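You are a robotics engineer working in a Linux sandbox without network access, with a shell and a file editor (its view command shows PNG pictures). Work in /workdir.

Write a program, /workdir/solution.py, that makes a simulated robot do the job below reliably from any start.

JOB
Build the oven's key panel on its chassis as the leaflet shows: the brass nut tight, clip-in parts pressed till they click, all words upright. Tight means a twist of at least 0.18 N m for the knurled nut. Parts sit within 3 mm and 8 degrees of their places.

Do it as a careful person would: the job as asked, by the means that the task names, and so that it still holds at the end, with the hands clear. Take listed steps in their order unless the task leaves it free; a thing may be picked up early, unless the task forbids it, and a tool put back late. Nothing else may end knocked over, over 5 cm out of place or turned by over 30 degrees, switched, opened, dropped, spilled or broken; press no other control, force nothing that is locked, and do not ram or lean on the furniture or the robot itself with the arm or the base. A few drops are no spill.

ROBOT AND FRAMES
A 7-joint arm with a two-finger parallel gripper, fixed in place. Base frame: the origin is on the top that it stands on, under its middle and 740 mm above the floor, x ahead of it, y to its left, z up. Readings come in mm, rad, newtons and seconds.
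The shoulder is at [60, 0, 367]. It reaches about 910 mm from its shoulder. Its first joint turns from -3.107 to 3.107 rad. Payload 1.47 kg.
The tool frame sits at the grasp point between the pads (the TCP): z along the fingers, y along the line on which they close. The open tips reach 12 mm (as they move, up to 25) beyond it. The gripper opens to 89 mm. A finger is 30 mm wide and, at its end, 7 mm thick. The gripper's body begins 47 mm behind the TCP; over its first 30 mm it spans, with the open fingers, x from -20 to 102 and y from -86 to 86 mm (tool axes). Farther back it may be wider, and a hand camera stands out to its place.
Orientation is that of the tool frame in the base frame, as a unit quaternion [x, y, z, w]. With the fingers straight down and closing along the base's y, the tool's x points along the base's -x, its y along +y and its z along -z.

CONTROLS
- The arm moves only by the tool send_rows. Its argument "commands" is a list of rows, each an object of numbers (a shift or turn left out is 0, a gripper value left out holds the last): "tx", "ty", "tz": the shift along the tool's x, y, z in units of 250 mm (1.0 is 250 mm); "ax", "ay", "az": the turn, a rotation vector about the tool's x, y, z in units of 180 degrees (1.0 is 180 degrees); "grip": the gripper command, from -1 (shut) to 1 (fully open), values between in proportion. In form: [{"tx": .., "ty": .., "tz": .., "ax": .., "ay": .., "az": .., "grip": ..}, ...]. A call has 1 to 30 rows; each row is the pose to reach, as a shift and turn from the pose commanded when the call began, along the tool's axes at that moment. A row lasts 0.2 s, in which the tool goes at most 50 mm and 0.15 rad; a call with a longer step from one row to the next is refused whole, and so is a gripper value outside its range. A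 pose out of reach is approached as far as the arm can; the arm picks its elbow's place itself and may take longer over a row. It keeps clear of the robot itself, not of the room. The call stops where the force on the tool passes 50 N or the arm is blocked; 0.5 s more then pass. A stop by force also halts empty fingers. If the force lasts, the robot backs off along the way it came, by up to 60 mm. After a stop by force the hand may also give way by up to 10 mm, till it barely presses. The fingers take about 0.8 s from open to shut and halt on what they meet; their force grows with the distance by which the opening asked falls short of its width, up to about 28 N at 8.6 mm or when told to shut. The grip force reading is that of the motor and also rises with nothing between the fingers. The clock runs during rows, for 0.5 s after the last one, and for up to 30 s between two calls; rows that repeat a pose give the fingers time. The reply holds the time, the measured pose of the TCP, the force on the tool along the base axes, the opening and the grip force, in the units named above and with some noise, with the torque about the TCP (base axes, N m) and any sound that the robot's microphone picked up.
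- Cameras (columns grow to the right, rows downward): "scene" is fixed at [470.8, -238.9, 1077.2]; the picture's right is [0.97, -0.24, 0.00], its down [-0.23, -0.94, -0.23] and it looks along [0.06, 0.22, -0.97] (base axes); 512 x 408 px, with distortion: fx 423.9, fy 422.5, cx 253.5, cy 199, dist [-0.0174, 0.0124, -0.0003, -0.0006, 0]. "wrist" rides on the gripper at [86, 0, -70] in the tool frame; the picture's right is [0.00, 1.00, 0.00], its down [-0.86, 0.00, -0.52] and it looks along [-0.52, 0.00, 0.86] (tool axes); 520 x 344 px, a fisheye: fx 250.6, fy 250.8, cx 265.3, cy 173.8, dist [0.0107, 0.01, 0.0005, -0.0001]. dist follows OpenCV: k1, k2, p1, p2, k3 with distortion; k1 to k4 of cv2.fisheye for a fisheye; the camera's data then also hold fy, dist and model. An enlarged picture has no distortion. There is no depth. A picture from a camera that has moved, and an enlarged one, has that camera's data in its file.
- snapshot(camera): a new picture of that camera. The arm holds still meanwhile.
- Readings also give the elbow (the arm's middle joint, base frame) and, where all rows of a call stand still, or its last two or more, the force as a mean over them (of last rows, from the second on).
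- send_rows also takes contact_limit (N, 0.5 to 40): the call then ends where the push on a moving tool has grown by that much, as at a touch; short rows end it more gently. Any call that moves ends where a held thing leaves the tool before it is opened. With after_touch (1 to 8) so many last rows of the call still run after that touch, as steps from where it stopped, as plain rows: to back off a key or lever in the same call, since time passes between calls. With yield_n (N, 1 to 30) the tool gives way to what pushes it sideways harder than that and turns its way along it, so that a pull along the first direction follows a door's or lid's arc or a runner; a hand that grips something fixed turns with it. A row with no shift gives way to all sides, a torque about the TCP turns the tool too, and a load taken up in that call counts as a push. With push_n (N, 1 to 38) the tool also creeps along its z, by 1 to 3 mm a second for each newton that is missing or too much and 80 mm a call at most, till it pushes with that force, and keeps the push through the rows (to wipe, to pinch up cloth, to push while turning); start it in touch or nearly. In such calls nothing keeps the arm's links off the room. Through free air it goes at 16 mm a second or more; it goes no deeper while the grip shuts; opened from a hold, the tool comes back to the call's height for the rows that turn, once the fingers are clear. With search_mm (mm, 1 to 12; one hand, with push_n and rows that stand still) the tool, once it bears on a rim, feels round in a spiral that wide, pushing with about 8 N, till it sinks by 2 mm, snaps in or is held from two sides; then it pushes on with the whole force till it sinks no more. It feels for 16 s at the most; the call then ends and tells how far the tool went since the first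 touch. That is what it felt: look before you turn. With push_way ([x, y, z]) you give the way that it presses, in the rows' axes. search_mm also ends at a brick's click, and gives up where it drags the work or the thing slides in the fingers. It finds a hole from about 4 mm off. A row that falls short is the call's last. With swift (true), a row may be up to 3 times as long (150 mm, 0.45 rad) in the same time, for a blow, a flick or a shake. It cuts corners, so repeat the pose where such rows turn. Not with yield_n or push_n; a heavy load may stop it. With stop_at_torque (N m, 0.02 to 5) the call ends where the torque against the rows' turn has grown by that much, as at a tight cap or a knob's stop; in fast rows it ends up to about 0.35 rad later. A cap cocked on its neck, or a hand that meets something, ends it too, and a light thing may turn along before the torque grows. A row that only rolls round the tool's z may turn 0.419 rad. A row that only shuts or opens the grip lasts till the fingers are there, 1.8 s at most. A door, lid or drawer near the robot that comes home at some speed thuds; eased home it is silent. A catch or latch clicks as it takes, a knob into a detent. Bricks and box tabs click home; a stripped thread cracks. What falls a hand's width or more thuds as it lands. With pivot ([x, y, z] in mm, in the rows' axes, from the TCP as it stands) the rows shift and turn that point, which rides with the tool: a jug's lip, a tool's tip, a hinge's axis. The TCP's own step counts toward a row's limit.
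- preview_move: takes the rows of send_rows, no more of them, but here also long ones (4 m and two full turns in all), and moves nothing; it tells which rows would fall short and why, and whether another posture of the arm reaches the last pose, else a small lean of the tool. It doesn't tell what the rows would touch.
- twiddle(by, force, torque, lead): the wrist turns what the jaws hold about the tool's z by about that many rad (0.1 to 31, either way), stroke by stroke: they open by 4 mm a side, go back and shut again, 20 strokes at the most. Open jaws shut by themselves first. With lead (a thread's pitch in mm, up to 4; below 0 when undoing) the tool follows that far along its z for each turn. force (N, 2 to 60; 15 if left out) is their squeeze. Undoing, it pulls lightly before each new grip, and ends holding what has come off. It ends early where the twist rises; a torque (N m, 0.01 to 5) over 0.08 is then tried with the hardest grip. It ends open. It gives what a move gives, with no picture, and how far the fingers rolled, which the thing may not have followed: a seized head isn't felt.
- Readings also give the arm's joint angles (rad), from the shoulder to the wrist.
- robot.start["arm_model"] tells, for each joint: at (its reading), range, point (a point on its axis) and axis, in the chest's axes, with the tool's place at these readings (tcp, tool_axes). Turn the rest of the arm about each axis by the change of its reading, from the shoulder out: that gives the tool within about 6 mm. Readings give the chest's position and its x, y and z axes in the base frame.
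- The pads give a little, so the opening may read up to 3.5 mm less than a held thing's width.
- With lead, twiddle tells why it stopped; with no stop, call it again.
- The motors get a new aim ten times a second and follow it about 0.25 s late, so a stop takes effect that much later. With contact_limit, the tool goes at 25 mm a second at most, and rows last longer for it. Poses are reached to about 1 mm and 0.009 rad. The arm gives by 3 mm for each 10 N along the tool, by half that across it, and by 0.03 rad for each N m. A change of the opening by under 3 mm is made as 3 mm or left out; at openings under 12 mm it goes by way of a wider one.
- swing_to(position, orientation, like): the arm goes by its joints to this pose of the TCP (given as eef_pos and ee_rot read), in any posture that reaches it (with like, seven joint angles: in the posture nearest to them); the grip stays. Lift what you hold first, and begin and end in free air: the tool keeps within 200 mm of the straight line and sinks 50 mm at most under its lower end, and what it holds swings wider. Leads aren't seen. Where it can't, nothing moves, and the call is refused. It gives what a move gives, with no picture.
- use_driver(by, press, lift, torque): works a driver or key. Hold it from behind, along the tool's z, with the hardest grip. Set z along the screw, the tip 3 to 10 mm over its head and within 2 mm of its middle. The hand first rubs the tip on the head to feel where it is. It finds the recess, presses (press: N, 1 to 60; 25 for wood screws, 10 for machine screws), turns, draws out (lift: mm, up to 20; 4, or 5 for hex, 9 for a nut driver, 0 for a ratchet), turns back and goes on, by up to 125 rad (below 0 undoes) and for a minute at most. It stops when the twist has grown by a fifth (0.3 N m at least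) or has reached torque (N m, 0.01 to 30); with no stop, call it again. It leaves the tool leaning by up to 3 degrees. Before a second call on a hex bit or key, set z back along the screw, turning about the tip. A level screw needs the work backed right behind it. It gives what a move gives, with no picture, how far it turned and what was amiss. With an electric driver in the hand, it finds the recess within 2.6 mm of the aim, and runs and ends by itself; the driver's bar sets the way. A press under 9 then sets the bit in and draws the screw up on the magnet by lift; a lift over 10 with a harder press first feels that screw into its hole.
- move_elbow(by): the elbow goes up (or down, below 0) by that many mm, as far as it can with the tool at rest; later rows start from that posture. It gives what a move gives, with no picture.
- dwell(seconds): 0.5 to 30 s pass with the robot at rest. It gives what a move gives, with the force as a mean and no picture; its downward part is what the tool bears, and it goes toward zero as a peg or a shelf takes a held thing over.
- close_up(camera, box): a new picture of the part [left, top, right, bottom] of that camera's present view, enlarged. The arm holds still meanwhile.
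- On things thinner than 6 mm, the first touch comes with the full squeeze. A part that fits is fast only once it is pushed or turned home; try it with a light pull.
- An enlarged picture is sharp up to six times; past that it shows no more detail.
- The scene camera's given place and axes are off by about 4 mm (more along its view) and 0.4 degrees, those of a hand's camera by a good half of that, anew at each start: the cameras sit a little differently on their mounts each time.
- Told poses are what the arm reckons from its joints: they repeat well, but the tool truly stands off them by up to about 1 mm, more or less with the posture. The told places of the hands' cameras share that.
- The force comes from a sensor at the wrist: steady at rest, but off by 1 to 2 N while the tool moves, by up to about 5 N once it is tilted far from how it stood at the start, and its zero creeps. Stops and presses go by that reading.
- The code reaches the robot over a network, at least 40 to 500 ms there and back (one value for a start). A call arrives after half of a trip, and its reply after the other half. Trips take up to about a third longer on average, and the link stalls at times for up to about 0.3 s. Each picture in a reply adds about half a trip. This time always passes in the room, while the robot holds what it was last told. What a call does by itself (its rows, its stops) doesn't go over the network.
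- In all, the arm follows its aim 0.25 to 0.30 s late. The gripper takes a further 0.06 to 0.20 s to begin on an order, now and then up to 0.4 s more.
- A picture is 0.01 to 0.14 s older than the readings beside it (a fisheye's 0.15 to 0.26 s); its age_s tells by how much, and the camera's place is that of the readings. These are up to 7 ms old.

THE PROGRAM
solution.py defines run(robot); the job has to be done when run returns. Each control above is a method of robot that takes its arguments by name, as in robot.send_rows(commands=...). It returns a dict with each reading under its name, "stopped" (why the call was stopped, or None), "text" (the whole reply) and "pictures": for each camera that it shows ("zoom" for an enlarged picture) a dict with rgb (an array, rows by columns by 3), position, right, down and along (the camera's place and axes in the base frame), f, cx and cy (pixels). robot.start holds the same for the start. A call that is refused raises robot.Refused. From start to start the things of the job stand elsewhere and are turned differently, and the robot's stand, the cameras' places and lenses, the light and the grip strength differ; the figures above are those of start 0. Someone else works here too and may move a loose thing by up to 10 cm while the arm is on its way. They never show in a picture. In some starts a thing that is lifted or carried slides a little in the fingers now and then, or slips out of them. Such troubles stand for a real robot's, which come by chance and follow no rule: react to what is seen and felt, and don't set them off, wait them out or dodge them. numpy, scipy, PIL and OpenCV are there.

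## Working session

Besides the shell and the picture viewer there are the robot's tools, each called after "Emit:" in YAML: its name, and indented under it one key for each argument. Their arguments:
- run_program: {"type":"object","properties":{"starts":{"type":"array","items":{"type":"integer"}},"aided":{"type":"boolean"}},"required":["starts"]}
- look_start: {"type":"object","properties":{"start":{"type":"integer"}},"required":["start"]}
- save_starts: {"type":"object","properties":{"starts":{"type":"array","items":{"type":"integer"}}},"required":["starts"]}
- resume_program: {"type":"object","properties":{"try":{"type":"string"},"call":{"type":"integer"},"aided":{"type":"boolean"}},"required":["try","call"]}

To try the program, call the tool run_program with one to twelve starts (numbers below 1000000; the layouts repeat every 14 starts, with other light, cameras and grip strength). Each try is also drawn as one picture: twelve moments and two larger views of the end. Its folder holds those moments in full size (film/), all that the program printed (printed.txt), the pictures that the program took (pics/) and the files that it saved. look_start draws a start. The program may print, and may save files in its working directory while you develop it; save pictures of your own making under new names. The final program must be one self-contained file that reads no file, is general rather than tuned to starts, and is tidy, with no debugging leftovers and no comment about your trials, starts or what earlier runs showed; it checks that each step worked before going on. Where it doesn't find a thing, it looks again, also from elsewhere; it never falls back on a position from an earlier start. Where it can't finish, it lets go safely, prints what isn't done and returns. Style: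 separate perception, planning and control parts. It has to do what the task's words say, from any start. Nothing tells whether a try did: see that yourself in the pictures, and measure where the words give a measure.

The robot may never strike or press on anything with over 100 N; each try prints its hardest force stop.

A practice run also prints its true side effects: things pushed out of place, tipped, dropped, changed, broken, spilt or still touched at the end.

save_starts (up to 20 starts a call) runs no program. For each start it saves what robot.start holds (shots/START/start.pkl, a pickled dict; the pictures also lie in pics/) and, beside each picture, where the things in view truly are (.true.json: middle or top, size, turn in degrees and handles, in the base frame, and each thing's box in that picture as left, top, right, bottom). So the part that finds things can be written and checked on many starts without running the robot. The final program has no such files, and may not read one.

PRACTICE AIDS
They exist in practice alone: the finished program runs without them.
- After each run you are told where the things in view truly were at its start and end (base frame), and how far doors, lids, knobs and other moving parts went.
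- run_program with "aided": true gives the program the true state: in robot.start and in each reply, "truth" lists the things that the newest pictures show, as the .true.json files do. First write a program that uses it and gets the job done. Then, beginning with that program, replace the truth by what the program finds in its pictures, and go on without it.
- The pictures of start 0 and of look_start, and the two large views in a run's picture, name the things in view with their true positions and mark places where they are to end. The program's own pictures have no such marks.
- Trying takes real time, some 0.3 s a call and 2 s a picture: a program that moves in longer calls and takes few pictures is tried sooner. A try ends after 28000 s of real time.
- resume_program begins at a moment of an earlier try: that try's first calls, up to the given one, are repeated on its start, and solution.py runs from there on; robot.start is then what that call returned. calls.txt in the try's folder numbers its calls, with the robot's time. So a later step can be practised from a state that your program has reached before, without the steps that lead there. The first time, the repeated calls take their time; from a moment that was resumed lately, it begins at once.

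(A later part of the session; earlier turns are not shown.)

```bash
cd /workdir && cat src/52_plan.py
```

```text
STANDOFF = 75.0    # how far back along the fingers a reach begins and ends
CARRY_HEIGHT = 30.0    # of a carried part over the table; the tallest loose part passes under it


def clearance(things, points, pads, reach=12.0, floor=True):
    """For each row of points, how far it keeps from the things, less each point's pad; reach at the most."""
    pads = np.broadcast_to(pads, points.shape[:-1])
    gaps = np.minimum(points[..., 2] - pads + 3.0 if floor else pads + reach, reach)
    grow, low, high = reach + pads.max(), points.min((0, 1)), points.max((0, 1))
    for shape, place in things:
        corners = apply(place, box_corners(*shape.bounds))
        first, last = corners.min(0) - grow, corners.max(0) + grow
        if (first < high).all() and (last > low).all():
            near = points[..., 2] < last[2]
            near[near] = ((points[near] > first) & (points[near] < last)).all(-1)
            if near.any():
                gaps[near] = np.minimum(gaps[near], shape.gap(apply(inverse(place), points[near])) - pads[near])
    return gaps.min(-1)


@lru_cache(maxsize=None)
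def hand_points(opening, step):
    """Points over the hand, each with the room that it needs."""
    fingers, palm = finger_shape(opening).skin(step), palm_shape(opening).skin(20.0)
    return np.r_[fingers, palm], np.r_[np.zeros(len(fingers)), np.full(len(palm), 4.0)]


@lru_cache(maxsize=None)
def tip_points(opening):
    """Points round the ends of the fingers."""
    sides = (opening / 2, opening / 2 + 7, -opening / 2, -opening / 2 - 7)
    return np.array(list(itertools.product(np.linspace(-15, 15, 7), sides, [tip_reach(opening)])))


def carried(tools, points):
    return points @ tools[:, :3, :3].transpose(0, 2, 1) + tools[:, None, :3, 3]


def backed(tool, by):
    return tool @ pose((0, 0, -by))


def outward(frame):
    """A half turn for a frame whose x points back at the robot, where the wrist is at its limit; otherwise none."""
    return flat_pose(0, 0, 0, np.pi * (frame[0, 0] < -0.5))


@dataclass
class Grasp:
    place: np.ndarray            # the part's pose
    hold: np.ndarray             # the tool's pose in the part's frame
    widths: tuple                # the least and the most that the shut jaws may read
    opening: float
    direct: bool                 # the part can be fitted as it is held
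    cost: float
    landing: tuple = (np.eye(4), np.eye(4))    # on a spot of the table: its pose as it is let go, and then at rest
    joints: np.ndarray = None    # of the arm at the standoff

    @property
    def tool(self):
        return self.place @ self.hold

    @property
    def parting(self):
        """The opening that lets the part go on the table."""
        return min(self.widths[1] + 9, FULL_OPENING)


def hold_on(body, across, pitch, offset, tips):
    """A hold across the body's width (0) or length (1), or None where the pads would get too little of it."""
    width, length = body.size[1 - across], body.size[across]
    turn = tool_pose((0, 0, 0), across * np.pi / 2, pitch)
    tip = tip_reach(width)
    height = tips - apply(turn, [(-15, 0, tip), (15, 0, tip)])[:, 2].min()
    pad = apply(turn, list(itertools.product(np.arange(-14, 15.0), [0], tip - np.arange(2.5, 25)))) + height * UP
    pad = pad[pad[:, 2] < body.deck][:, [across, 2]]
    if len(pad) == 0:
        return None
    middle = pad[:, 0].mean() - offset
    bite = pad[np.abs(pad[:, 0] - middle) < (1.5 if body.round else length / 2 - 2)]
    if len(bite) < (8 if body.round else 24) or np.ptp(bite[:, 1]) < 2.0:
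        return None
    return shifted(turn, height * UP - middle * heading(across * np.pi / 2))


def settled(hold):
    """A hold as it is once the pads have turned the part square to them and centred it."""
    hold = flat_pose(0, 0, 0, -wrap(np.arctan2(hold[1, 1], hold[0, 1]), np.pi / 2)) @ hold
    return hold @ pose((0, inverse(hold)[1, 3] + 4 * hold[2, 1], 0))


@lru_cache(maxsize=None)
def holds_for(body):
    """The ways to hold a body: (hold, least and most width between the pads, whether it suits the fitting, cost)."""
    holds = list(web_holds(body)) if body.web else []
    heights = sorted({body.tips, 2.0, max(body.deck - 5.5, 2.0)})
    for across, pitch, offset, tips in itertools.product(
            (0,) if body.round else (0, 1), (0, 15, 25, 35, 45, 53, -12, -20),
            (0, -4, 4, -8, 8, -12, 12, -16, 16), heights):
        width, hold = body.size[1 - across], hold_on(body, across, np.radians(pitch), offset, tips)
        if hold is None or width > FULL_OPENING - 4:
            continue
        suits = across == 0 and pitch == 0 and abs(offset) <= 4 and tips >= body.tips
        cost = 0.3 * abs(offset) + abs(pitch) / 12 + 0.5 * across + (0.4 * (tips - body.tips) if suits else 0.15 * tips)
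        holds.append((hold, (width, width), suits, cost))
        if offset == 0 and tips == 2.0:
            holds += [(*askew, False, cost + extra) for *askew, extra in askew_holds(body, hold, across)]
    return holds


def askew_holds(body, hold, across):
    """For tight corners and the edge of the reach: the hand leans to one finger, or is turned against the sides."""
    width, length = body.size[1 - across], body.size[across]
    tip = tip_reach(width)
    twists = (0,) if body.round else (0, 15, -15, 30, -30, 45, -45)
    for lean, twist in itertools.product(np.radians((0, 7, -7)), np.radians(twists)):
        sine, cosine = abs(np.sin(twist)), np.cos(twist)
        span = min((width + 30 * sine) / cosine, width * cosine + length * sine) + 12 * abs(lean)
        if (lean or twist) and abs(lean) * (span + 10) < body.size[2] - 7 and span < FULL_OPENING - 4:
            leaning = hold @ pose((0, 0, tip), (lean, 0, 0)) @ pose((0, 0, -tip))
            leaning = shifted(leaning, abs(lean) * (span / 2 + 10) * UP)
            least = min(body.head) if twist else body.head[1 - across]
            yield flat_pose(0, 0, 0, twist) @ leaning, (least, span), 40 * abs(lean) + 18 * abs(twist)


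def web_holds(body, depth=5.0):
    """The corners of the pitched fingers dip into two windows in the body's top and take what is between them."""
    width, rows = body.web
    for pitch, y in itertools.product(np.radians((40, 50, 58)), rows):
        corner = (0, y + depth * (np.tan(pitch) - 1 / np.tan(pitch)) / 2, body.size[2] - depth)
        yield tool_pose(corner, np.pi / 2, pitch) @ pose((15, 0, -tip_reach(width))), (width, width), False, 12.0


def landings(body, held):
    """Ways to put down a body that lies so in the tool frame: (its pose as it is let go, as it comes to lie, cost).

    It may be let go on an edge, if it is sure to fall from there on one of its faces.
    """
    for pitch in np.radians(np.arange(-30, 63, 4)):
        let_go = body.on_ground(tool_pose((0, 0, 0), 0, pitch) @ held)
        lying = body.on_face(let_go)
        rising = np.abs(let_go[2, :3])
        _, beside, face = np.argsort(rising)
        tilt, tipping = np.arccos(min(rising[face], 1.0)), np.arctan2(body.size[beside], body.size[face])
        if tilt < np.clip(tipping - 0.11, 0.06, 0.6):
            quarter_turns = 1 - round(lying[2, 2])
            yield let_go, lying, 25 * quarter_turns + 8 * (tilt / tipping) ** 2 + 4 * tilt + 2 * abs(pitch)


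def rescues(body, place, axis, side):
    """Grasps of a body that lies any way round, with the jaws closing along one of its axes."""
    width, across = body.size[axis], side * place[:3, axis]
    face = body.centre + grid(max(body.size) * 0.6, 1.0, np.delete(np.eye(3), axis, 0))
    face = face[np.all([body.solid.gap(face + np.eye(3)[axis] * by * (width / 2 - 0.3)) < 0 for by in (-1, 1)], axis=0)]
    if len(face) == 0 or width > FULL_OPENING - 4:
        return
    for pitch in np.radians(np.arange(-25, 58, 5)):
        turn = tool_pose(apply(place, body.centre), np.arctan2(across[0], -across[1]), 0, -np.arcsin(across[2]))
        turn = turn @ pose(turn=(0, pitch, 0))
        held = inverse(turn) @ place
        contact = apply(held, face)[:, ::2]
        depths = contact[:, 1].min() + 4.5 * 1.12 ** np.arange(15)
        tips = np.array(list(itertools.product(np.arange(-18, 19, 2.0), depths)))
        from_tips = contact - tips[:, None]
        bite = ((np.abs(from_tips[..., 0]) < 14) & (from_tips[..., 1] < -2.5)).sum(1)
        ends = box_corners((-15, -width / 2 - 9, 0), (15, width / 2 + 9, 0))[::2]
        corners = np.insert(tips, 1, 0, axis=1)[:, None] + ends
        costs, ways = np.full(len(tips), np.inf), [None] * len(tips)
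        for *landing, cost in landings(body, held):
            better = (apply(landing[0] @ inverse(held), corners)[..., 2].min(1) > 1.0) & (cost < costs)
            costs[better], ways = cost, [landing if new else old for new, old in zip(better, ways)]
        costs += 100 / np.maximum(bite, 1) + 0.05 * np.abs(tips[:, 0]) + 2 * abs(pitch) + 4 * abs(across[2])
        for index in np.nonzero((bite >= 10) & (apply(turn, corners)[..., 2].min(1) > 1.2) & (costs < np.inf))[0]:
            hold = inverse(held) @ pose((tips[index, 0], 0, tips[index, 1] - tip_reach(width)))
            for gap, gap_cost in ((4, 0), (2, 1.5)):
                yield Grasp(place, hold, (width, width + 1), min(width + 2 * gap, FULL_OPENING), False,
                            costs[index] + gap_cost, ways[index])


class Planner:
    REGRASP_COST = 10.0
    EASY_ROOM = 3.5

    def __init__(self, kinematics, scene):
        self.kinematics, self.scene = kinematics, scene

    def hand_room(self, tool, opening, things, backs=(0, 12, 28, 50, STANDOFF)):
        """The least clearance of the hand on its way along the fingers to a pose."""
        points, pads = hand_points(round(opening), 3.5)
        return clearance(things, carried(np.array([backed(tool, by) for by in backs]), points), pads).min()

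    def arm_room(self, joints, opening, things, load=()):
        """The clearance of the hand, its load and the forearm for rows of joint angles."""
        tools, centres, _ = self.kinematics.forward(joints)
        points, pads = hand_points(round(opening), 8.0)
        points, pads = np.r_[points, np.reshape(load, (-1, 3))], np.r_[pads, np.zeros(len(load))]
        ends = [centres[:, 3], centres[:, 5], tools[:, :3, 3] - 150 * tools[:, :3, 2]]
        links = np.concatenate([np.linspace(a, b, 5, axis=1) for a, b in zip(ends, ends[1:])], 1)
        return np.minimum(clearance(things, carried(tools, points), pads), clearance(things, links, 55.0))

    def reachable(self, tools, choices=None):
        """Joint angles at the standoffs of tool poses, and the first posture (or -1) that goes on to each pose."""
        ends = np.reshape([(backed(tool, STANDOFF), tool) for tool in tools], (-1, 2, 4, 4))
        found, postures = np.zeros((len(ends), 7)), np.full(len(ends), -1)
        distances = np.linalg.norm(ends[:, 1, :2, 3], axis=1)
        for posture, (_, _, (near, far)) in enumerate(self.kinematics.POSTURES[:choices]):
            left = (postures < 0) & (distances > near) & (distances < far)
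            if left.any():
                joints, within = self.kinematics.solve(ends[left], posture)
                found[left] = joints[::2]
                smooth = np.abs(joints[::2] - joints[1::2]).max(1) < 1.0
                postures[left] = np.where(within[::2] & within[1::2] & smooth, posture, -1)
        return found, postures

    def suits_seat(self, part, hold, width):
        """Whether a part held so can be put home and let go, even if the hand is a little off along the part."""
        tool, things = self.scene.seat(part) @ hold, self.scene.things(part)
        return all(self.hand_room(tool @ pose((off, 0, 0)), opening, things, (0,)) > 0.6
                   for off in (-2, 2) for opening in (width, width + RELEASE))

    def grasps(self, part, place):
        """Every grasp of a part at a pose, before the room and the arm's reach are considered."""
        body = part.body
        if not stands(place):
            turns = np.arange(0, np.pi, np.pi / 12) if body.round else (0,)
            for turn, axis, side in itertools.product(turns, range(3), (1, -1)):
                turned = body.tidied(place) @ flat_pose(0, 0, 0, turn)
                if abs(turned[2, axis]) < 0.55 and not (body.round and (axis == 0 or axis == 2 and turn)):
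                    yield from rescues(body, turned, axis, side)
            return
        turns = np.arange(0, 2 * np.pi, np.pi / 12) - yaw_of(place) if body.round else (0, np.pi)
        facing = outward(self.scene.seat(part))
        for hold, widths, suits, cost in holds_for(body):
            hold = facing @ hold
            suits = suits and self.suits_seat(part, hold, widths[0])
            for turn, (gap, gap_cost) in itertools.product(turns, ((5, 0), (3, 0.7), (1.8, 2))):
                turned = flat_pose(0, 0, 0, turn)
                direct = suits and not (part.worded and turn)
                frames = (place, turned @ hold) if part.worded else (place @ turned, hold)
                yield Grasp(*frames, widths, min(widths[1] + 2 * gap, FULL_OPENING), direct,
                            cost + gap_cost + self.REGRASP_COST * (not direct))

    def grasp(self, part, joints_now, biases=(), spare=0.8):
        """The best grasp of a loose part; biases are (tool pose, cost) pairs for grasps turned like that pose."""
        things, best = self.scene.things(part), None
        grasps = list(self.grasps(part, self.scene.loose[part]))
        for grasp, (tool, cost) in itertools.product(grasps, biases):
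            grasp.cost += cost * (np.vdot(tool[:3, :3], grasp.tool[:3, :3]) > 1 + 2 * np.cos(0.2))
        grasps.sort(key=lambda grasp: grasp.cost)
        for first in range(0, len(grasps), 150):
            if best and grasps[first].cost > best.cost:
                break
            batch = grasps[first:first + 150]
            tips = np.array([apply(grasp.tool, tip_points(round(grasp.opening))) for grasp in batch])
            batch = list(itertools.compress(batch, clearance(things, tips, 0.0, 2.0) > spare))
            for grasp, joints, posture in zip(batch, *self.reachable([grasp.tool for grasp in batch])):
                grasp.joints = joints
                grasp.cost += 0.5 * np.abs(joints - joints_now).max() + 2 * np.clip(abs(joints[4]) - 0.8, 0, 1)
                grasp.cost += (posture > 0) * (1 + self.REGRASP_COST * grasp.direct)
                grasp.direct &= posture == 0
                beaten = best and grasp.cost >= best.cost
                if posture < 0 or beaten or self.hand_room(grasp.tool, grasp.opening, things, (0,)) < spare:
                    continue
                room = min(self.hand_room(grasp.tool, grasp.opening, things),
                           self.arm_room(joints[None], grasp.opening, things)[0])
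                grasp.cost += max(4.0 - room, 0) ** 2
                letting_go = grasp.landing[0] @ grasp.hold
                lands = grasp.direct or self.hand_room(letting_go, grasp.parting, [], (0,)) > self.EASY_ROOM
                if room > spare and lands and (not best or grasp.cost < best.cost):
                    best = grasp
        return best

    def rest_spots(self, part, grasp, near):
        """Free spots of the table for a held part; the best are near and let it be taken next the way it is fitted."""
        scene, (let_go, lying) = self.scene, grasp.landing
        things, radius = scene.things(part), np.hypot(*part.body.size[:2]) / 2
        spots = np.array(list(itertools.product(np.arange(-270, 271, 15.0), np.arange(-165, 141, 15.0), [0])))
        across = np.sign(spots[:, 0]) != np.sign(apply(inverse(scene.chassis), near)[0])
        spots = apply(scene.chassis, spots) * (1, 1, 0)
        room = clearance(things, spots[:, None] + UP * [[6], [106]], np.zeros(2), 200.0, floor=False) - radius
        awkward = np.abs(np.linalg.norm(spots[:, :2] - self.kinematics.points[0, :2], axis=1) - 490) - 120
        costs = np.linalg.norm(spots - near, axis=1) / 100 + 2 * across
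        costs += np.maximum(awkward, 0) / 20 - np.minimum(room, 35) / 12
        following = (after for after in sorted(self.grasps(part, lying), key=lambda after: after.cost)
                     if self.hand_room(after.tool, after.opening, []) > self.EASY_ROOM)
        following = list(itertools.islice(following, 1 if stands(lying) else 12))
        tool, others = let_go @ grasp.hold, []
        turns = yaw_of(grasp.tool) - yaw_of(tool) + np.pi / 6 * np.array(sorted(range(-5, 7), key=abs))
        free = (room > 10) & (scene.from_edge(spots) > 60)
        for spot in spots[free][np.argsort(costs[free])]:
            frames = np.array([flat_pose(*spot, turn) for turn in turns])
            for frame in itertools.compress(frames, self.easy(frames @ tool, itertools.repeat(grasp.parting), things)):
                afters = [frame @ after.tool for after in following]
                if any(self.easy(afters, [after.opening for after in following], things)):
                    yield frame
                else:
                    others.append(frame)
        yield from others

    def rest_spot(self, part, grasp, joints, start, blocked):
        """Where to set a held part down, away from blocked points and if possible at the end of a low path; or None."""
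        spots = (spot for spot in self.rest_spots(part, grasp, start[:3, 3] * (1, 1, 0))
                 if all(np.linalg.norm(spot[:3, 3] - point) > 50 for point in blocked))
        first = None
        for spot in itertools.islice(spots, 24):
            goal = shifted(spot @ grasp.landing[0], CARRY_HEIGHT * UP)
            if self.carry(part, grasp, joints, start, goal, vias=1) is not None:
                return spot
            first = spot if first is None else first
        return first

    def easy(self, tools, openings, things):
        """For one tool pose after the other, whether it is reached with room to spare and without a twisted wrist."""
        for tool, opening, joints, posture in zip(tools, openings, *self.reachable(tools, 1)):
            roll, spin = (1.65, 2.85) if tool[2, 2] > -0.8 else (1.0, 2.4)
            yield (posture == 0 and joints[3] > 0.95 and abs(joints[4]) < roll and abs(joints[6]) < spin
                   and self.hand_room(tool, opening, things) > self.EASY_ROOM
                   and self.arm_room(joints[None], opening, things)[0] > self.EASY_ROOM)

    def vias(self, part, start, goal, count):
        """Points to go by, the best first: ways that are short and pass little over things or near the table's edge."""
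        vias = list(itertools.product(np.arange(-300, 301, 25.0), np.arange(-175, 151, 25.0), [0]))
        vias = np.r_[apply(self.scene.chassis, vias), [(start + goal) / 2]] * (1, 1, 0)
        shares, costs = (np.arange(10)[:, None] + 0.5) / 10, 0
        for end in (start * (1, 1, 0), goal * (1, 1, 0)):
            points = (vias[:, None] + shares * (end - vias[:, None])).reshape(-1, 3)
            columns = points[:, None] + UP * [[6], [85]]
            gaps = clearance(self.scene.things(part), columns, part.body.size[1] / 2, floor=False)
            risk = 2.5 * np.clip(1 - gaps / 12, 0, 1) + 4 * np.clip(1 - self.scene.from_edge(points) / 70, 0, 1)
            costs = costs + np.linalg.norm(end - vias, axis=1) * (1 + risk.reshape(len(vias), -1).mean(1))
        for _ in range(count):
            via = vias[np.argmin(costs)]
            costs = costs + 1000 * (np.linalg.norm(vias - via, axis=1) < 55)
            yield via

    def low_path(self, part, grasp, start, via, goal, turn, at_via):
        """Tool poses that take a held part by a via, just over what is on the way, turning it before or at the via."""
        body, centre = part.body, lambda place: apply(place, part.body.centre) * (1, 1, 0)
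        tilt = turn_of(inverse(start) @ flat_pose(0, 0, 0, -turn) @ goal)
        stops = [(centre(start), 0), (via, 0 if at_via else 1), (via, 1), (centre(goal), 1)]
        places = [start]
        for (a, first), (b, last) in zip(stops, stops[1:]):
            angle = (last - first) * (abs(turn) + np.linalg.norm(tilt))
            count = int(np.ceil(max(np.linalg.norm(b - a) / 24, angle / 0.135)))
            for share in np.arange(1, count + 1) / max(count, 1):
                done = first + share * (last - first)
                lying = body.on_ground(flat_pose(0, 0, 0, done * turn) @ start @ pose(turn=done * tilt))
                places.append(shifted(lying, a + share * (b - a) + CARRY_HEIGHT * UP))
        places[0] = shifted(body.on_ground(start), centre(start) + CARRY_HEIGHT * UP)
        points = np.r_[body.skin(), apply(grasp.hold, hand_points(round(grasp.widths[0]), 8.0)[0])]
        lifts = np.arange(0, 56, 5.0)
        tried = carried(np.array([shifted(place, lift * UP) for place in places for lift in lifts]), points)
        gaps = clearance(self.scene.things(part, fixtures=False), tried, 0.0, floor=False)
        clear = gaps.reshape(len(places), -1) > 7.5
        needed = ndimage.maximum_filter1d(np.where(clear.any(1), lifts[np.argmax(clear, 1)], lifts[-1]), 3)
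        needed[0] = max(needed[0], start[2, 3] - places[0][2, 3])
        needed[-1] = max(needed[-1], goal[2, 3] - places[-1][2, 3])
        return np.array([shifted(place, lift * UP) for place, lift in zip(places, needed)] + [goal]) @ grasp.hold

    def carry(self, part, grasp, joints, start, goal, vias=6):
        """A low path for a held part that the arm can follow from its present joint angles, or None."""
        things, load = self.scene.things(part), apply(inverse(grasp.hold), part.body.skin())
        turn = wrap(np.arctan2(*(goal @ grasp.hold)[1::-1, 1]) - np.arctan2(*(start @ grasp.hold)[1::-1, 1]))
        for via, at_via in itertools.product(self.vias(part, start[:3, 3], goal[:3, 3], vias), (False, True)):
            for way in (turn, turn - 2 * np.pi * np.sign(turn)):
                path = self.low_path(part, grasp, start, via, goal, way, at_via)
                angles = self.kinematics.trace(path, joints)
                if angles is not None:
                    room = self.arm_room(np.r_[joints[None], angles], grasp.widths[0], things, load)
                    if room[1:-1].min() > min(room[0] - 1, 5):
                        return path
                    break
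        return None

    def raised(self, joints):
        """Joint angles for a few places above the tool, some of them drawn towards the middle of the arm's reach."""
        tool = self.kinematics.forward(joints[None])[0][0]
        out = np.r_[tool[:2, 3] - self.kinematics.points[0, :2], 0]
        goals = [shifted(tool, up * UP + unit(out) * np.clip(470 - np.linalg.norm(out), -by, by))
                 for up, by in ((60, 0), (90, 50), (130, 110), (140, 0), (220, 200), (240, 0))]
        found, within = self.kinematics.follow(np.array(goals), np.tile(joints, (len(goals), 1)))
        return [[]] + [[angles] for angles in found[within]]

    def route(self, start, goal, opening, things, load=()):
        """Rows of joint angles that lead from the start to the goal, clear of the things."""
        middle = list(self.kinematics.solve(tool_pose(apply(self.scene.chassis, (0, -60, 280)), 0.0))[0])
        ways = [first + between + last
                for between in ([], middle) for first in self.raised(start) for last in self.raised(goal)]
        best = (-6.0, None)
        for way in sorted(ways, key=len):
            ends = np.array([start, *way, goal])
            path = np.concatenate([np.linspace(a, b, int(np.abs(b - a).max() / 0.06) + 2)
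                                   for a, b in zip(ends, ends[1:])])
            room = self.arm_room(path, opening, things, load)
            heights = self.kinematics.forward(path)[0][:, 2, 3]
            sag = min(heights[0], heights[-1], 150.0) - heights.min()
            spare = room.min() - min(room[0], room[-1], 10.0) - max(sag - 8, 0) / 8
            if spare > best[0] and room.min() > min(room[0], room[-1], 0.0) - 1:
                best = (spare, ends[1:])
            if spare > -1.0:
                break
        return best[1]
```

```bash
cd /workdir && cat src/70_arm.py
```

```text
# =============================================================================
# Control: the arm
# =============================================================================

class Setback(Exception):
    """A step did not go as planned; it may be tried again."""


class Impasse(Exception):
    """The job can't be taken further."""


class Arm:
    """The robot's controls, with a record of the commanded pose that rows start from."""

    # How far the tool gives for each newton, along the axes outward from the robot, sideways and up.
    GIVE = np.array([[0.64, 0, 0.28], [0, 0.6, 0], [0.28, 0, 0.53]])

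    def __init__(self, robot):
        self.robot, self.reading = robot, robot.start
        self.kinematics = Kinematics(robot.start)
        self.aim = self.tool
        self.lens = View(robot.start["pictures"]["wrist"])
        self.mount = inverse(self.tool) @ self.lens.told
        self.correction = np.eye(4)
        self.tare = np.zeros(3)
        self.heard = []    # sounds since this was last cleared
        self.pops = 0      # how often a clip was heard to come open

    @property
    def tool(self):
        return pose(self.reading["eef_pos"], Rotation.from_quat(self.reading["ee_rot"]).as_rotvec())

    @property
    def opening(self):
        return self.reading["opening"]

    @property
    def joints(self):
        return np.array(self.reading["joint angles"])

    @property
    def force(self):
        return np.array(self.reading["wrist_force"]) - self.tare

    def call(self, control, **arguments):
        try:
            reply = getattr(self.robot, control)(**arguments)
        except self.robot.Refused as refusal:
            raise Setback(f"{control} was refused: {refusal}") from None
        if "eef_pos" in reply:
            self.reading = reply
        sounds = re.findall(r"\w+", " ".join(re.findall(r"heard: (.*)", reply["text"])))
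        self.heard += sounds
        self.pops += sounds.count("pop")
        return reply

    def poses(self, goals, step):
        """Poses that lead in short straight steps from the commanded one through the goals."""
        for here, goal in zip((self.aim, *goals), goals):
            change = inverse(here) @ goal
            shift, turn = change[:3, 3], turn_of(change)
            count = int(max(1, np.ceil(np.linalg.norm(shift) / step), np.ceil(np.linalg.norm(turn) / 0.14)))
            yield from (here @ pose(shift * k / count, turn * k / count) for k in range(1, count + 1))

    def row(self, goal, opening):
        change = inverse(self.aim) @ goal
        values = np.r_[change[:3, 3] / 250, turn_of(change) / np.pi]
        row = dict(zip(("tx", "ty", "tz", "ax", "ay", "az"), values.tolist()))
        return row if opening is None else dict(row, grip=float(np.clip(2 * opening / FULL_OPENING - 1, -1, 1)))

    def move(self, *goals, opening=None, step=45.0, hold=0, **options):
        """Go through the goals, or stay, while the jaws go to an opening; returns whether the tool got there."""
        poses = list(self.poses(goals or (self.aim,), step))
        poses += poses[-1:] * hold
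        for first in range(0, len(poses), 30):
            some = poses[first:first + 30]
            reply = self.call("send_rows", commands=[self.row(goal, opening) for goal in some], **options)
            if reply["stopped"] or "out of reach" in reply["text"]:
                self.aim = self.tool
                return False
            self.aim = some[-1]
        return True

    def feel(self, goal):
        """Go slowly towards a pose; returns whether the tool touched something on the way."""
        self.tare = np.array(self.reading["wrist_force"])
        return not self.move(goal, step=2.0, contact_limit=4)

    def press(self, force):
        """Bear straight down on what the tool touches with about this force, and with none sideways."""
        x, y = self.tool[:2, 3] - self.kinematics.points[0, :2]
        axes = flat_pose(0, 0, 0, np.arctan2(y, x))[:3, :3]
        self.move(shifted(self.aim, axes @ self.GIVE @ axes.T @ (self.force - force * UP)), step=1.6, hold=1)

    def swing(self, joints):
        """Go by the joints, in a straight line; in shorter legs or by rows where the robot refuses the whole way."""
        for _ in range(12):
            start = self.joints
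            whole = np.abs(joints - start).max()
            shares = [1.0] + [share for share in (0.5, 0.25, 0.7, 0.35, 0.12) if whole > 0.4]
            gone = next((share for share in shares if self.leg(start + share * (joints - start))), None)
            if gone is None:
                gone = min(0.4 / whole, 1.0)
                tools = self.kinematics.forward(np.linspace(start, start + gone * (joints - start), 6))[0]
                if not self.move(*tools[1:], step=25):
                    break
            if gone == 1.0:
                return
        raise Setback("the arm found no way there")

    def leg(self, joints):
        """One swing; returns False where the robot refuses it."""
        goal = self.kinematics.forward(joints[None])[0][0]
        try:
            reply = self.call("swing_to", position=goal[:3, 3].tolist(), like=joints.tolist(),
                              orientation=Rotation.from_matrix(goal[:3, :3]).as_quat().tolist())
        except Setback:
            return False
        self.aim = self.tool if reply["stopped"] else goal
        if reply["stopped"]:
            raise Setback(f"the arm was stopped on its way: {reply['stopped']}")
        return True

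    def camera_at(self, position, yaw, pitch):
        """The tool pose that puts the hand camera at a place; the angles are in degrees."""
        turn = tool_pose((0, 0, 0), np.radians(yaw), np.radians(pitch))
        return shifted(turn, np.array(position) - apply(turn, self.mount[:3, 3]))

    def camera_on(self, point, distance, yaw, pitch):
        """The tool pose that aims the hand camera at a point."""
        along = (self.camera_at(point, yaw, pitch) @ self.mount)[:3, 2]
        return self.camera_at(point - distance * along, yaw, pitch)

    def rest(self):
        self.call("dwell", seconds=0.5)

    def look(self, points=None):
        """A picture from the hand camera: the whole view, or an enlargement that holds these points."""
        if points is None:
            picture = self.call("snapshot", camera="wrist")["pictures"]["wrist"]
        else:
            pixels = self.lens.pixels(apply(inverse(self.tool @ self.mount @ self.correction), points))
            middle, half = (pixels.max(0) + pixels.min(0)) / 2, np.maximum(np.ptp(pixels, axis=0) / 2, 40)
            middle = np.clip(middle, 20, self.lens.size - 20)
            box = np.r_[np.maximum(middle - half, 0), np.minimum(middle + half, self.lens.size - 1)]
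            reply = self.call("close_up", camera="wrist", box=[int(value) for value in np.round(box)])
            picture = reply["pictures"]["zoom"]
        return View(picture, self.correction, [(finger_shape(self.opening), self.tool)])
```

```bash
cd /workdir && cat src/74_fit.py
```

```text
class Fitter:
    """Takes one part to its place."""

    NEAR = 27.0     # how far short of a grasp the hand stops for a look
    HOVER = 9.0     # how far above its guides a part is held for a look
    TRUST = (0.3, 1.0, 0.0)    # in that look: little along the camera's slant, fully across it
    TRIES = 24      # how often a part may be taken, set down or sought
    # Where a part is tried, in mm from its place, while it stands on the rim of its guides.
    SIDESTEPS = ((0, 0), (1.3, 0), (-1.3, 0), (0, 1.1), (0, -1.1), (2.6, 0), (-2.6, 0), (0, 2.4), (0, -2.4))

    def __init__(self, arm, surveyor):
        self.arm, self.surveyor, self.scene, self.planner = arm, surveyor, surveyor.scene, surveyor.planner
        self.grasp = None        # of the part in the hand
        self.as_taken = None     # its place and a view of it as the jaws shut
        self.doubt = None        # "moved", "fallen" or "blocked", where the part has to be looked into
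        self.read = False        # its print was read when it was last looked for
        self.tight = False       # the nut has taken its torque
        self.failed = []         # tool poses of the grasps that were tried on it in vain
        self.pops = arm.pops     # those that have been seen to
        self.spare = 0.8         # the least room that the fingers must have round it

    def persist(self, part, step, tries):
        """Repeat a step, starting over after a setback, till it says that it is done; returns whether it did."""
        for _ in range(tries):
            try:
                if step(self, part):
                    return True
            except Setback as setback:
                print(f"{part.name}: {setback}")
                if self.grasp and not self.holds():
                    self.release(part, self.arm.tool @ inverse(self.grasp.hold), "fallen")
                self.withdraw(part)
        if self.holds():
            self.give_up(part)
        return False

    def fit(self, part):
        if not self.persist(part, Fitter.advance, self.TRIES):
            raise Impasse(f"the {part.name} could not be fitted")
        if not self.persist(part, Fitter.secure, 4):
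            raise Impasse(f"a clip at the {part.name} does not hold")

    def advance(self, part):
        """Do the next thing that a part needs; returns whether it is fitted."""
        if self.grasp:
            self.set_down(part)
        elif self.doubt == "blocked":
            self.make_room(part)
        elif self.doubt or part not in self.scene.loose:
            self.look_for(part)
        elif self.scene.in_guides(part) and (part.joint != "thread" or self.tight):
            self.finish(part)
        elif self.take(part) and self.grasp.direct:
            self.insert(part, self.line_up(part))
        return part in self.scene.fitted

    def put_aside(self, part):
        """Do the next thing that takes a part to a free spot; returns whether it is there."""
        if self.doubt:
            self.look_for(part)
        elif self.grasp or self.take(part):
            self.set_down(part)
            return True
        return False

    def look_for(self, part):
        self.read, self.doubt = self.surveyor.look_for(part, self.doubt in ("fallen", "blocked")), None

    def make_room(self, part):
        """Where a part can't be got at: see what stands round it now and move that aside, or do with less room."""
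        scene, place = self.scene, self.scene.loose[part]
        self.surveyor.survey()
        scene.loose[part], self.doubt = place, "fallen"
        for other in scene.neighbours(part, 35):
            if Fitter(self.arm, self.surveyor).persist(other, Fitter.put_aside, 4):
                return
        self.spare = max(self.spare - 0.65, -0.5)

    def holds(self):
        return self.grasp is not None and self.grasp.widths[0] - 4 < self.arm.opening < self.grasp.widths[1] + 1.5

    def check_hold(self):
        if not self.holds():
            raise Setback("it slipped out of the fingers")

    def release(self, part, place, doubt=None):
        """Note that a part is out of the hand, and about where."""
        self.grasp, self.scene.loose[part], self.doubt, self.read = None, place, doubt, False

    def withdraw(self, part):
        """Take a low hand straight up, or back along the fingers where that has more room."""
        arm, things = self.arm, self.scene.things(part)
        if arm.tool[2, 3] < 125:
            ways = (shifted(arm.aim, STANDOFF * UP), backed(arm.aim, STANDOFF))
            arm.move(max(ways, key=lambda tool: self.planner.hand_room(tool, arm.opening, things, (0,))), step=20)

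    def give_up(self, part):
        """Free the hand: on a free spot if it can, or else on what is under it."""
        try:
            self.set_down(part)
        except Setback:
            self.arm.feel(shifted(self.arm.aim, (12 - self.arm.tool[2, 3]) * UP))
            self.arm.move(opening=min(self.arm.opening + RELEASE, FULL_OPENING))

    def sight(self, part):
        """A close look at a part that stands on the table; where it is another of its build, the two trade places."""
        scene, guess = self.scene, self.scene.loose[part]
        view = self.arm.look(apply(guess, part.body.corners(14)))
        kin = [part] + [other for other in self.surveyor.wanted if other.body is part.body and other is not part]
        sighting = sight_standing(kin, view, guess, scene.table, scene.things(part))
        if sighting.quality < 0.3:
            self.doubt = "moved"
            raise Setback("it is not where it was seen")
        if not (sighting.legible or self.read):
            self.doubt = "fallen"
            raise Setback("its print can't be read")
        if sighting.part is not part:
            scene.loose[part] = scene.loose.get(sighting.part, guess)
        scene.loose[sighting.part] = sighting.pose
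        return sighting.part is part

    def take(self, part):
        """Pick a part up; returns False where a close look shows that it has to be reached in another way."""
        arm, biases = self.arm, [(tool, 6.0) for tool in self.failed]
        grasp = planned = self.planner.grasp(part, arm.joints, biases, self.spare)
        if planned is None:
            self.doubt = "blocked"
            raise Setback("no way to take it was found")
        self.failed.append(planned.tool)
        if planned.opening < arm.opening - 3:
            arm.move(opening=planned.opening)
        self.surveyor.travel(planned.joints)
        arm.move(backed(planned.tool, self.NEAR), opening=planned.opening, hold=2)
        if stands(planned.place):
            biases.append((planned.tool, -4.0))
            grasp = self.sight(part) and self.planner.grasp(part, arm.joints, biases, self.spare)
        taken = bool(grasp) and angle_between(planned.tool, grasp.tool) < 0.3
        if taken:
            self.close_on(part, grasp)
        else:
            arm.move(backed(planned.tool, STANDOFF), step=25)
        self.failed.pop()
        return taken

    def close_on(self, part, grasp):
        """Go the last stretch to a grasp, shut the jaws and lift the part a little."""
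        arm = self.arm
        if arm.move(backed(grasp.tool, self.NEAR - 2), grasp.tool, opening=grasp.opening, step=5, contact_limit=5):
            arm.move(opening=0)
            self.grasp = grasp
        if not self.holds():
            arm.move(opening=grasp.opening)
            doubts = ("blocked", None if stands(grasp.place) else "fallen", "fallen")
            self.release(part, grasp.place, doubts[len(self.failed) % 3])
            raise Setback("the jaws did not get it")
        del self.scene.loose[part]
        if stands(grasp.place):
            grasp.hold = settled(inverse(grasp.place) @ arm.tool)
        if grasp.direct:
            place = arm.tool @ inverse(grasp.hold)
            self.as_taken = (place, arm.look(apply(place, part.body.corners(8))))
        arm.move(shifted(arm.aim, 15 * UP), step=8)
        self.check_hold()

    def carry(self, part, goal):
        """Take the held part to a pose: low, so that it would not fall far, or failing that by a swing."""
        arm, hold = self.arm, self.grasp.hold
        for _ in range(2):
            path = self.planner.carry(part, self.grasp, arm.joints, arm.aim @ inverse(hold), goal)
            arrived = path is not None and arm.move(path[0], *path[:-1], path[-2], path[-1], hold=2)
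            if path is not None and not self.holds():
                stop = np.argmin(np.linalg.norm(path[:, :3, 3] - arm.tool[:3, 3], axis=1))
                self.release(part, path[max(stop - 2, 0)] @ inverse(hold), "fallen")
            self.check_hold()
            if arrived:
                return
            self.withdraw(part)
            self.check_hold()
        self.surveyor.approach(backed(goal @ hold, -CARRY_HEIGHT), part, hold)
        arm.move(goal @ hold, step=20, hold=2)
        self.check_hold()

    def set_down(self, part):
        """Put the held part on a free spot of the table, upright or a quarter turn nearer to that."""
        arm, grasp, blocked = self.arm, self.grasp, []
        while True:
            spot = self.planner.rest_spot(part, grasp, arm.joints, arm.aim @ inverse(grasp.hold), blocked)
            if spot is None:
                raise Setback("no free spot was found to set it down")
            let_go, lying = (spot @ place for place in grasp.landing)
            self.carry(part, shifted(let_go, CARRY_HEIGHT * UP))
            arm.feel(shifted(let_go @ grasp.hold, -8 * UP))
            self.check_hold()
            if self.height(let_go) < 13:
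                arm.move(opening=grasp.parting)
                self.release(part, lying, None if stands(grasp.place) else "fallen")
                arm.move(backed(arm.aim, STANDOFF), step=25)
                return
            blocked.append(spot[:3, 3])
            arm.move(shifted(arm.aim, 15 * UP))

    def line_up(self, part):
        """Hold a part over its place, see that it sits in the fingers as it did, and return where its home is."""
        arm, scene, seat = self.arm, self.scene, self.scene.seat(part)
        self.carry(part, shifted(seat, (part.body.entry + self.HOVER) * UP))
        held = arm.tool @ inverse(self.grasp.hold)
        view = arm.look(np.r_[apply(held, part.body.corners(8)), apply(seat, part.body.corners(22))])
        if has_slid(part.body, *self.as_taken, view):
            raise Setback("it slid in the fingers")
        fit = refine(scene.assembly(), [view], scene.chassis, (0.7, 0.7, 0.1, 0.001, 0.001, 0.001),
                     [(part.body.solid, held)])
        offset = (inverse(seat) @ fit.pose @ inverse(scene.chassis) @ seat)[:3, 3]
        return seat @ pose(np.clip(offset * self.TRUST, -1.0, 1.0))

    def height(self, home):
        """How far the held part is above its home, if it has not slid."""
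        return (self.arm.tool @ inverse(self.grasp.hold))[2, 3] - home[2, 3]

    def enter(self, part, home):
        """Lower the held part into its guides with a light push."""
        arm, body = self.arm, part.body
        for x, y in self.SIDESTEPS:
            tool = home @ flat_pose(x, y) @ self.grasp.hold
            arm.move(shifted(tool, (body.entry + 4) * UP), step=5)
            arm.feel(shifted(tool, -3 * UP))
            for _ in range(16):
                before = self.height(home)
                self.check_hold()
                arm.press(7)
                if self.height(home) < body.guided:
                    return
                if before - self.height(home) < 0.5:
                    break
            arm.press(0)
        raise Setback("it did not go into its guides")

    def click(self, forces):
        """Press harder step by step; returns whether the clip was heard."""
        for force in forces:
            if "snap" not in self.arm.heard:
                self.arm.press(force)
        return "snap" in self.arm.heard

    def let_go(self, part, home):
        arm, tool = self.arm, home @ self.grasp.hold
        arm.press(2)
        arm.move(opening=self.grasp.widths[0] + RELEASE)
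        self.release(part, home, "fallen")
        arm.move(shifted(arm.aim, 10 * UP), shifted(tool, 45 * UP), step=15, hold=1)

    def prodding(self, part):
        """The tool pose with the shut finger tips on a part that is home."""
        height, turn = part.body.prod
        frame = self.scene.chassis @ flat_pose(*part.seat, turn)
        return frame @ outward(frame) @ tool_pose((0, 0, height + tip_reach(0)), 0.0)

    def prod(self, part):
        """Press a part that stands in its guides with the shut finger tips, till it clicks or is felt to be home."""
        arm, tool = self.arm, self.prodding(part)
        arm.heard.clear()
        arm.move(shifted(tool, 45 * UP), shifted(tool, 16 * UP), opening=0, step=12)
        arm.feel(shifted(tool, -4 * UP))
        arm.press(15)
        clicked = self.click((27, 38, 38))
        arm.press(4)
        level = arm.tool[2, 3] - tool[2, 3]
        arm.move(shifted(tool, 45 * UP), step=15)
        if not clicked and abs(level) > 1.8:
            raise Setback("it did not click")

    def screw(self, part, home):
        """Run the nut down its thread and tighten it."""
        arm, tool = self.arm, home @ self.grasp.hold
        for _ in range(3):
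            if arm.force[2] < 3.5:
                arm.press(7)
        start = self.height(home)
        arm.press(2)
        if start < 3:
            self.grasp.hold, self.grasp.landing = part.body.flip @ self.grasp.hold, (part.body.flip, part.body.flip)
            raise Setback("it does not take the thread this way up")
        turned, tight = 0.0, False
        for _ in range(6):
            reply = arm.call("twiddle", by=19.0, force=15, torque=NUT_TORQUE, lead=THREAD_PITCH)
            turned += reply["fingers rolled"]
            arm.aim, tight = arm.tool, "torque" in (reply["stopped"] or "")
            height = start - THREAD_PITCH * turned / (2 * np.pi)
            if tight:
                break
            arm.move(tool_pose(tool[:3, 3] + (max(height, 0) + 0.5) * UP, yaw_of(arm.tool)))
        if tight and height > 2.5:
            arm.call("twiddle", by=-min(turned + 7, 31), force=40, lead=-THREAD_PITCH)
            arm.aim = arm.tool
            raise Setback("it bound on the thread")
        self.release(part, home, "fallen")
        arm.move(shifted(arm.aim, 45 * UP), step=15, hold=1)
        if not tight:
            raise Setback("it did not come tight")
        self.tight = True

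    def insert(self, part, home):
        self.arm.heard.clear()
        self.enter(part, home)
        if part.joint == "thread":
            self.screw(part, home)
        else:
            clicked = part.joint == "rest" or self.click((14, 19, 23, 23))
            self.let_go(part, home)
            if not clicked:
                self.prod(part)
        self.confirm(part)

    def confirm(self, part):
        """See that a part that was let go is on its place."""
        scene, seat = self.scene, self.scene.seat(part)
        view = self.arm.look(apply(seat, part.body.corners(16)))
        fit = refine(part.body.shape, [view], seat, (0.7, 0.7, 0.3, 0.005, 0.005, 0.01), scene.things(part))
        if fit.score < 0.36 or np.linalg.norm((fit.pose - seat)[:3, 3]) > 2.5:
            raise Setback("it is not seen on its place")
        scene.mark_fitted(part)
        self.arm.move(shifted(self.arm.aim, 30 * UP))

    def finish(self, part):
        """Make sure of a part that was found in its guides."""
        if part.joint == "clip":
            self.doubt = "fallen"
            self.surveyor.approach(self.prodding(part))
            self.prod(part)
            self.withdraw(part)
        self.scene.mark_fitted(part)

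    def secure(self, part):
        """Where a clip came open, press the part and those round it home again; returns whether all is shut."""
        pops = self.arm.pops
        for other in self.scene.fitted * (pops > self.pops):
            tool, near = self.prodding(other), np.linalg.norm(np.subtract(other.seat, part.seat)) < 45
            if near and other.joint == "clip" and self.planner.hand_room(tool, 0, self.scene.things(other), (0,)) > 0:
                self.surveyor.approach(tool)
                self.prod(other)
        self.pops = pops
        return self.arm.pops == pops


def run(robot):
    arm = Arm(robot)
    surveyor = Surveyor(arm, leaflet_steps())
    try:
        surveyor.find_bench()
        surveyor.survey()
        for part in surveyor.wanted:
            Fitter(arm, surveyor).fit(part)
    except (Setback, Impasse) as reason:
        print(f"Stopped: {reason}")
    arm.move(shifted(arm.aim, max(200 - arm.tool[2, 3], 5) * UP))
    left = [part.name for part in surveyor.wanted]
    print("Not done: " + ", ".join(left) if left else "The key panel is built.")
```

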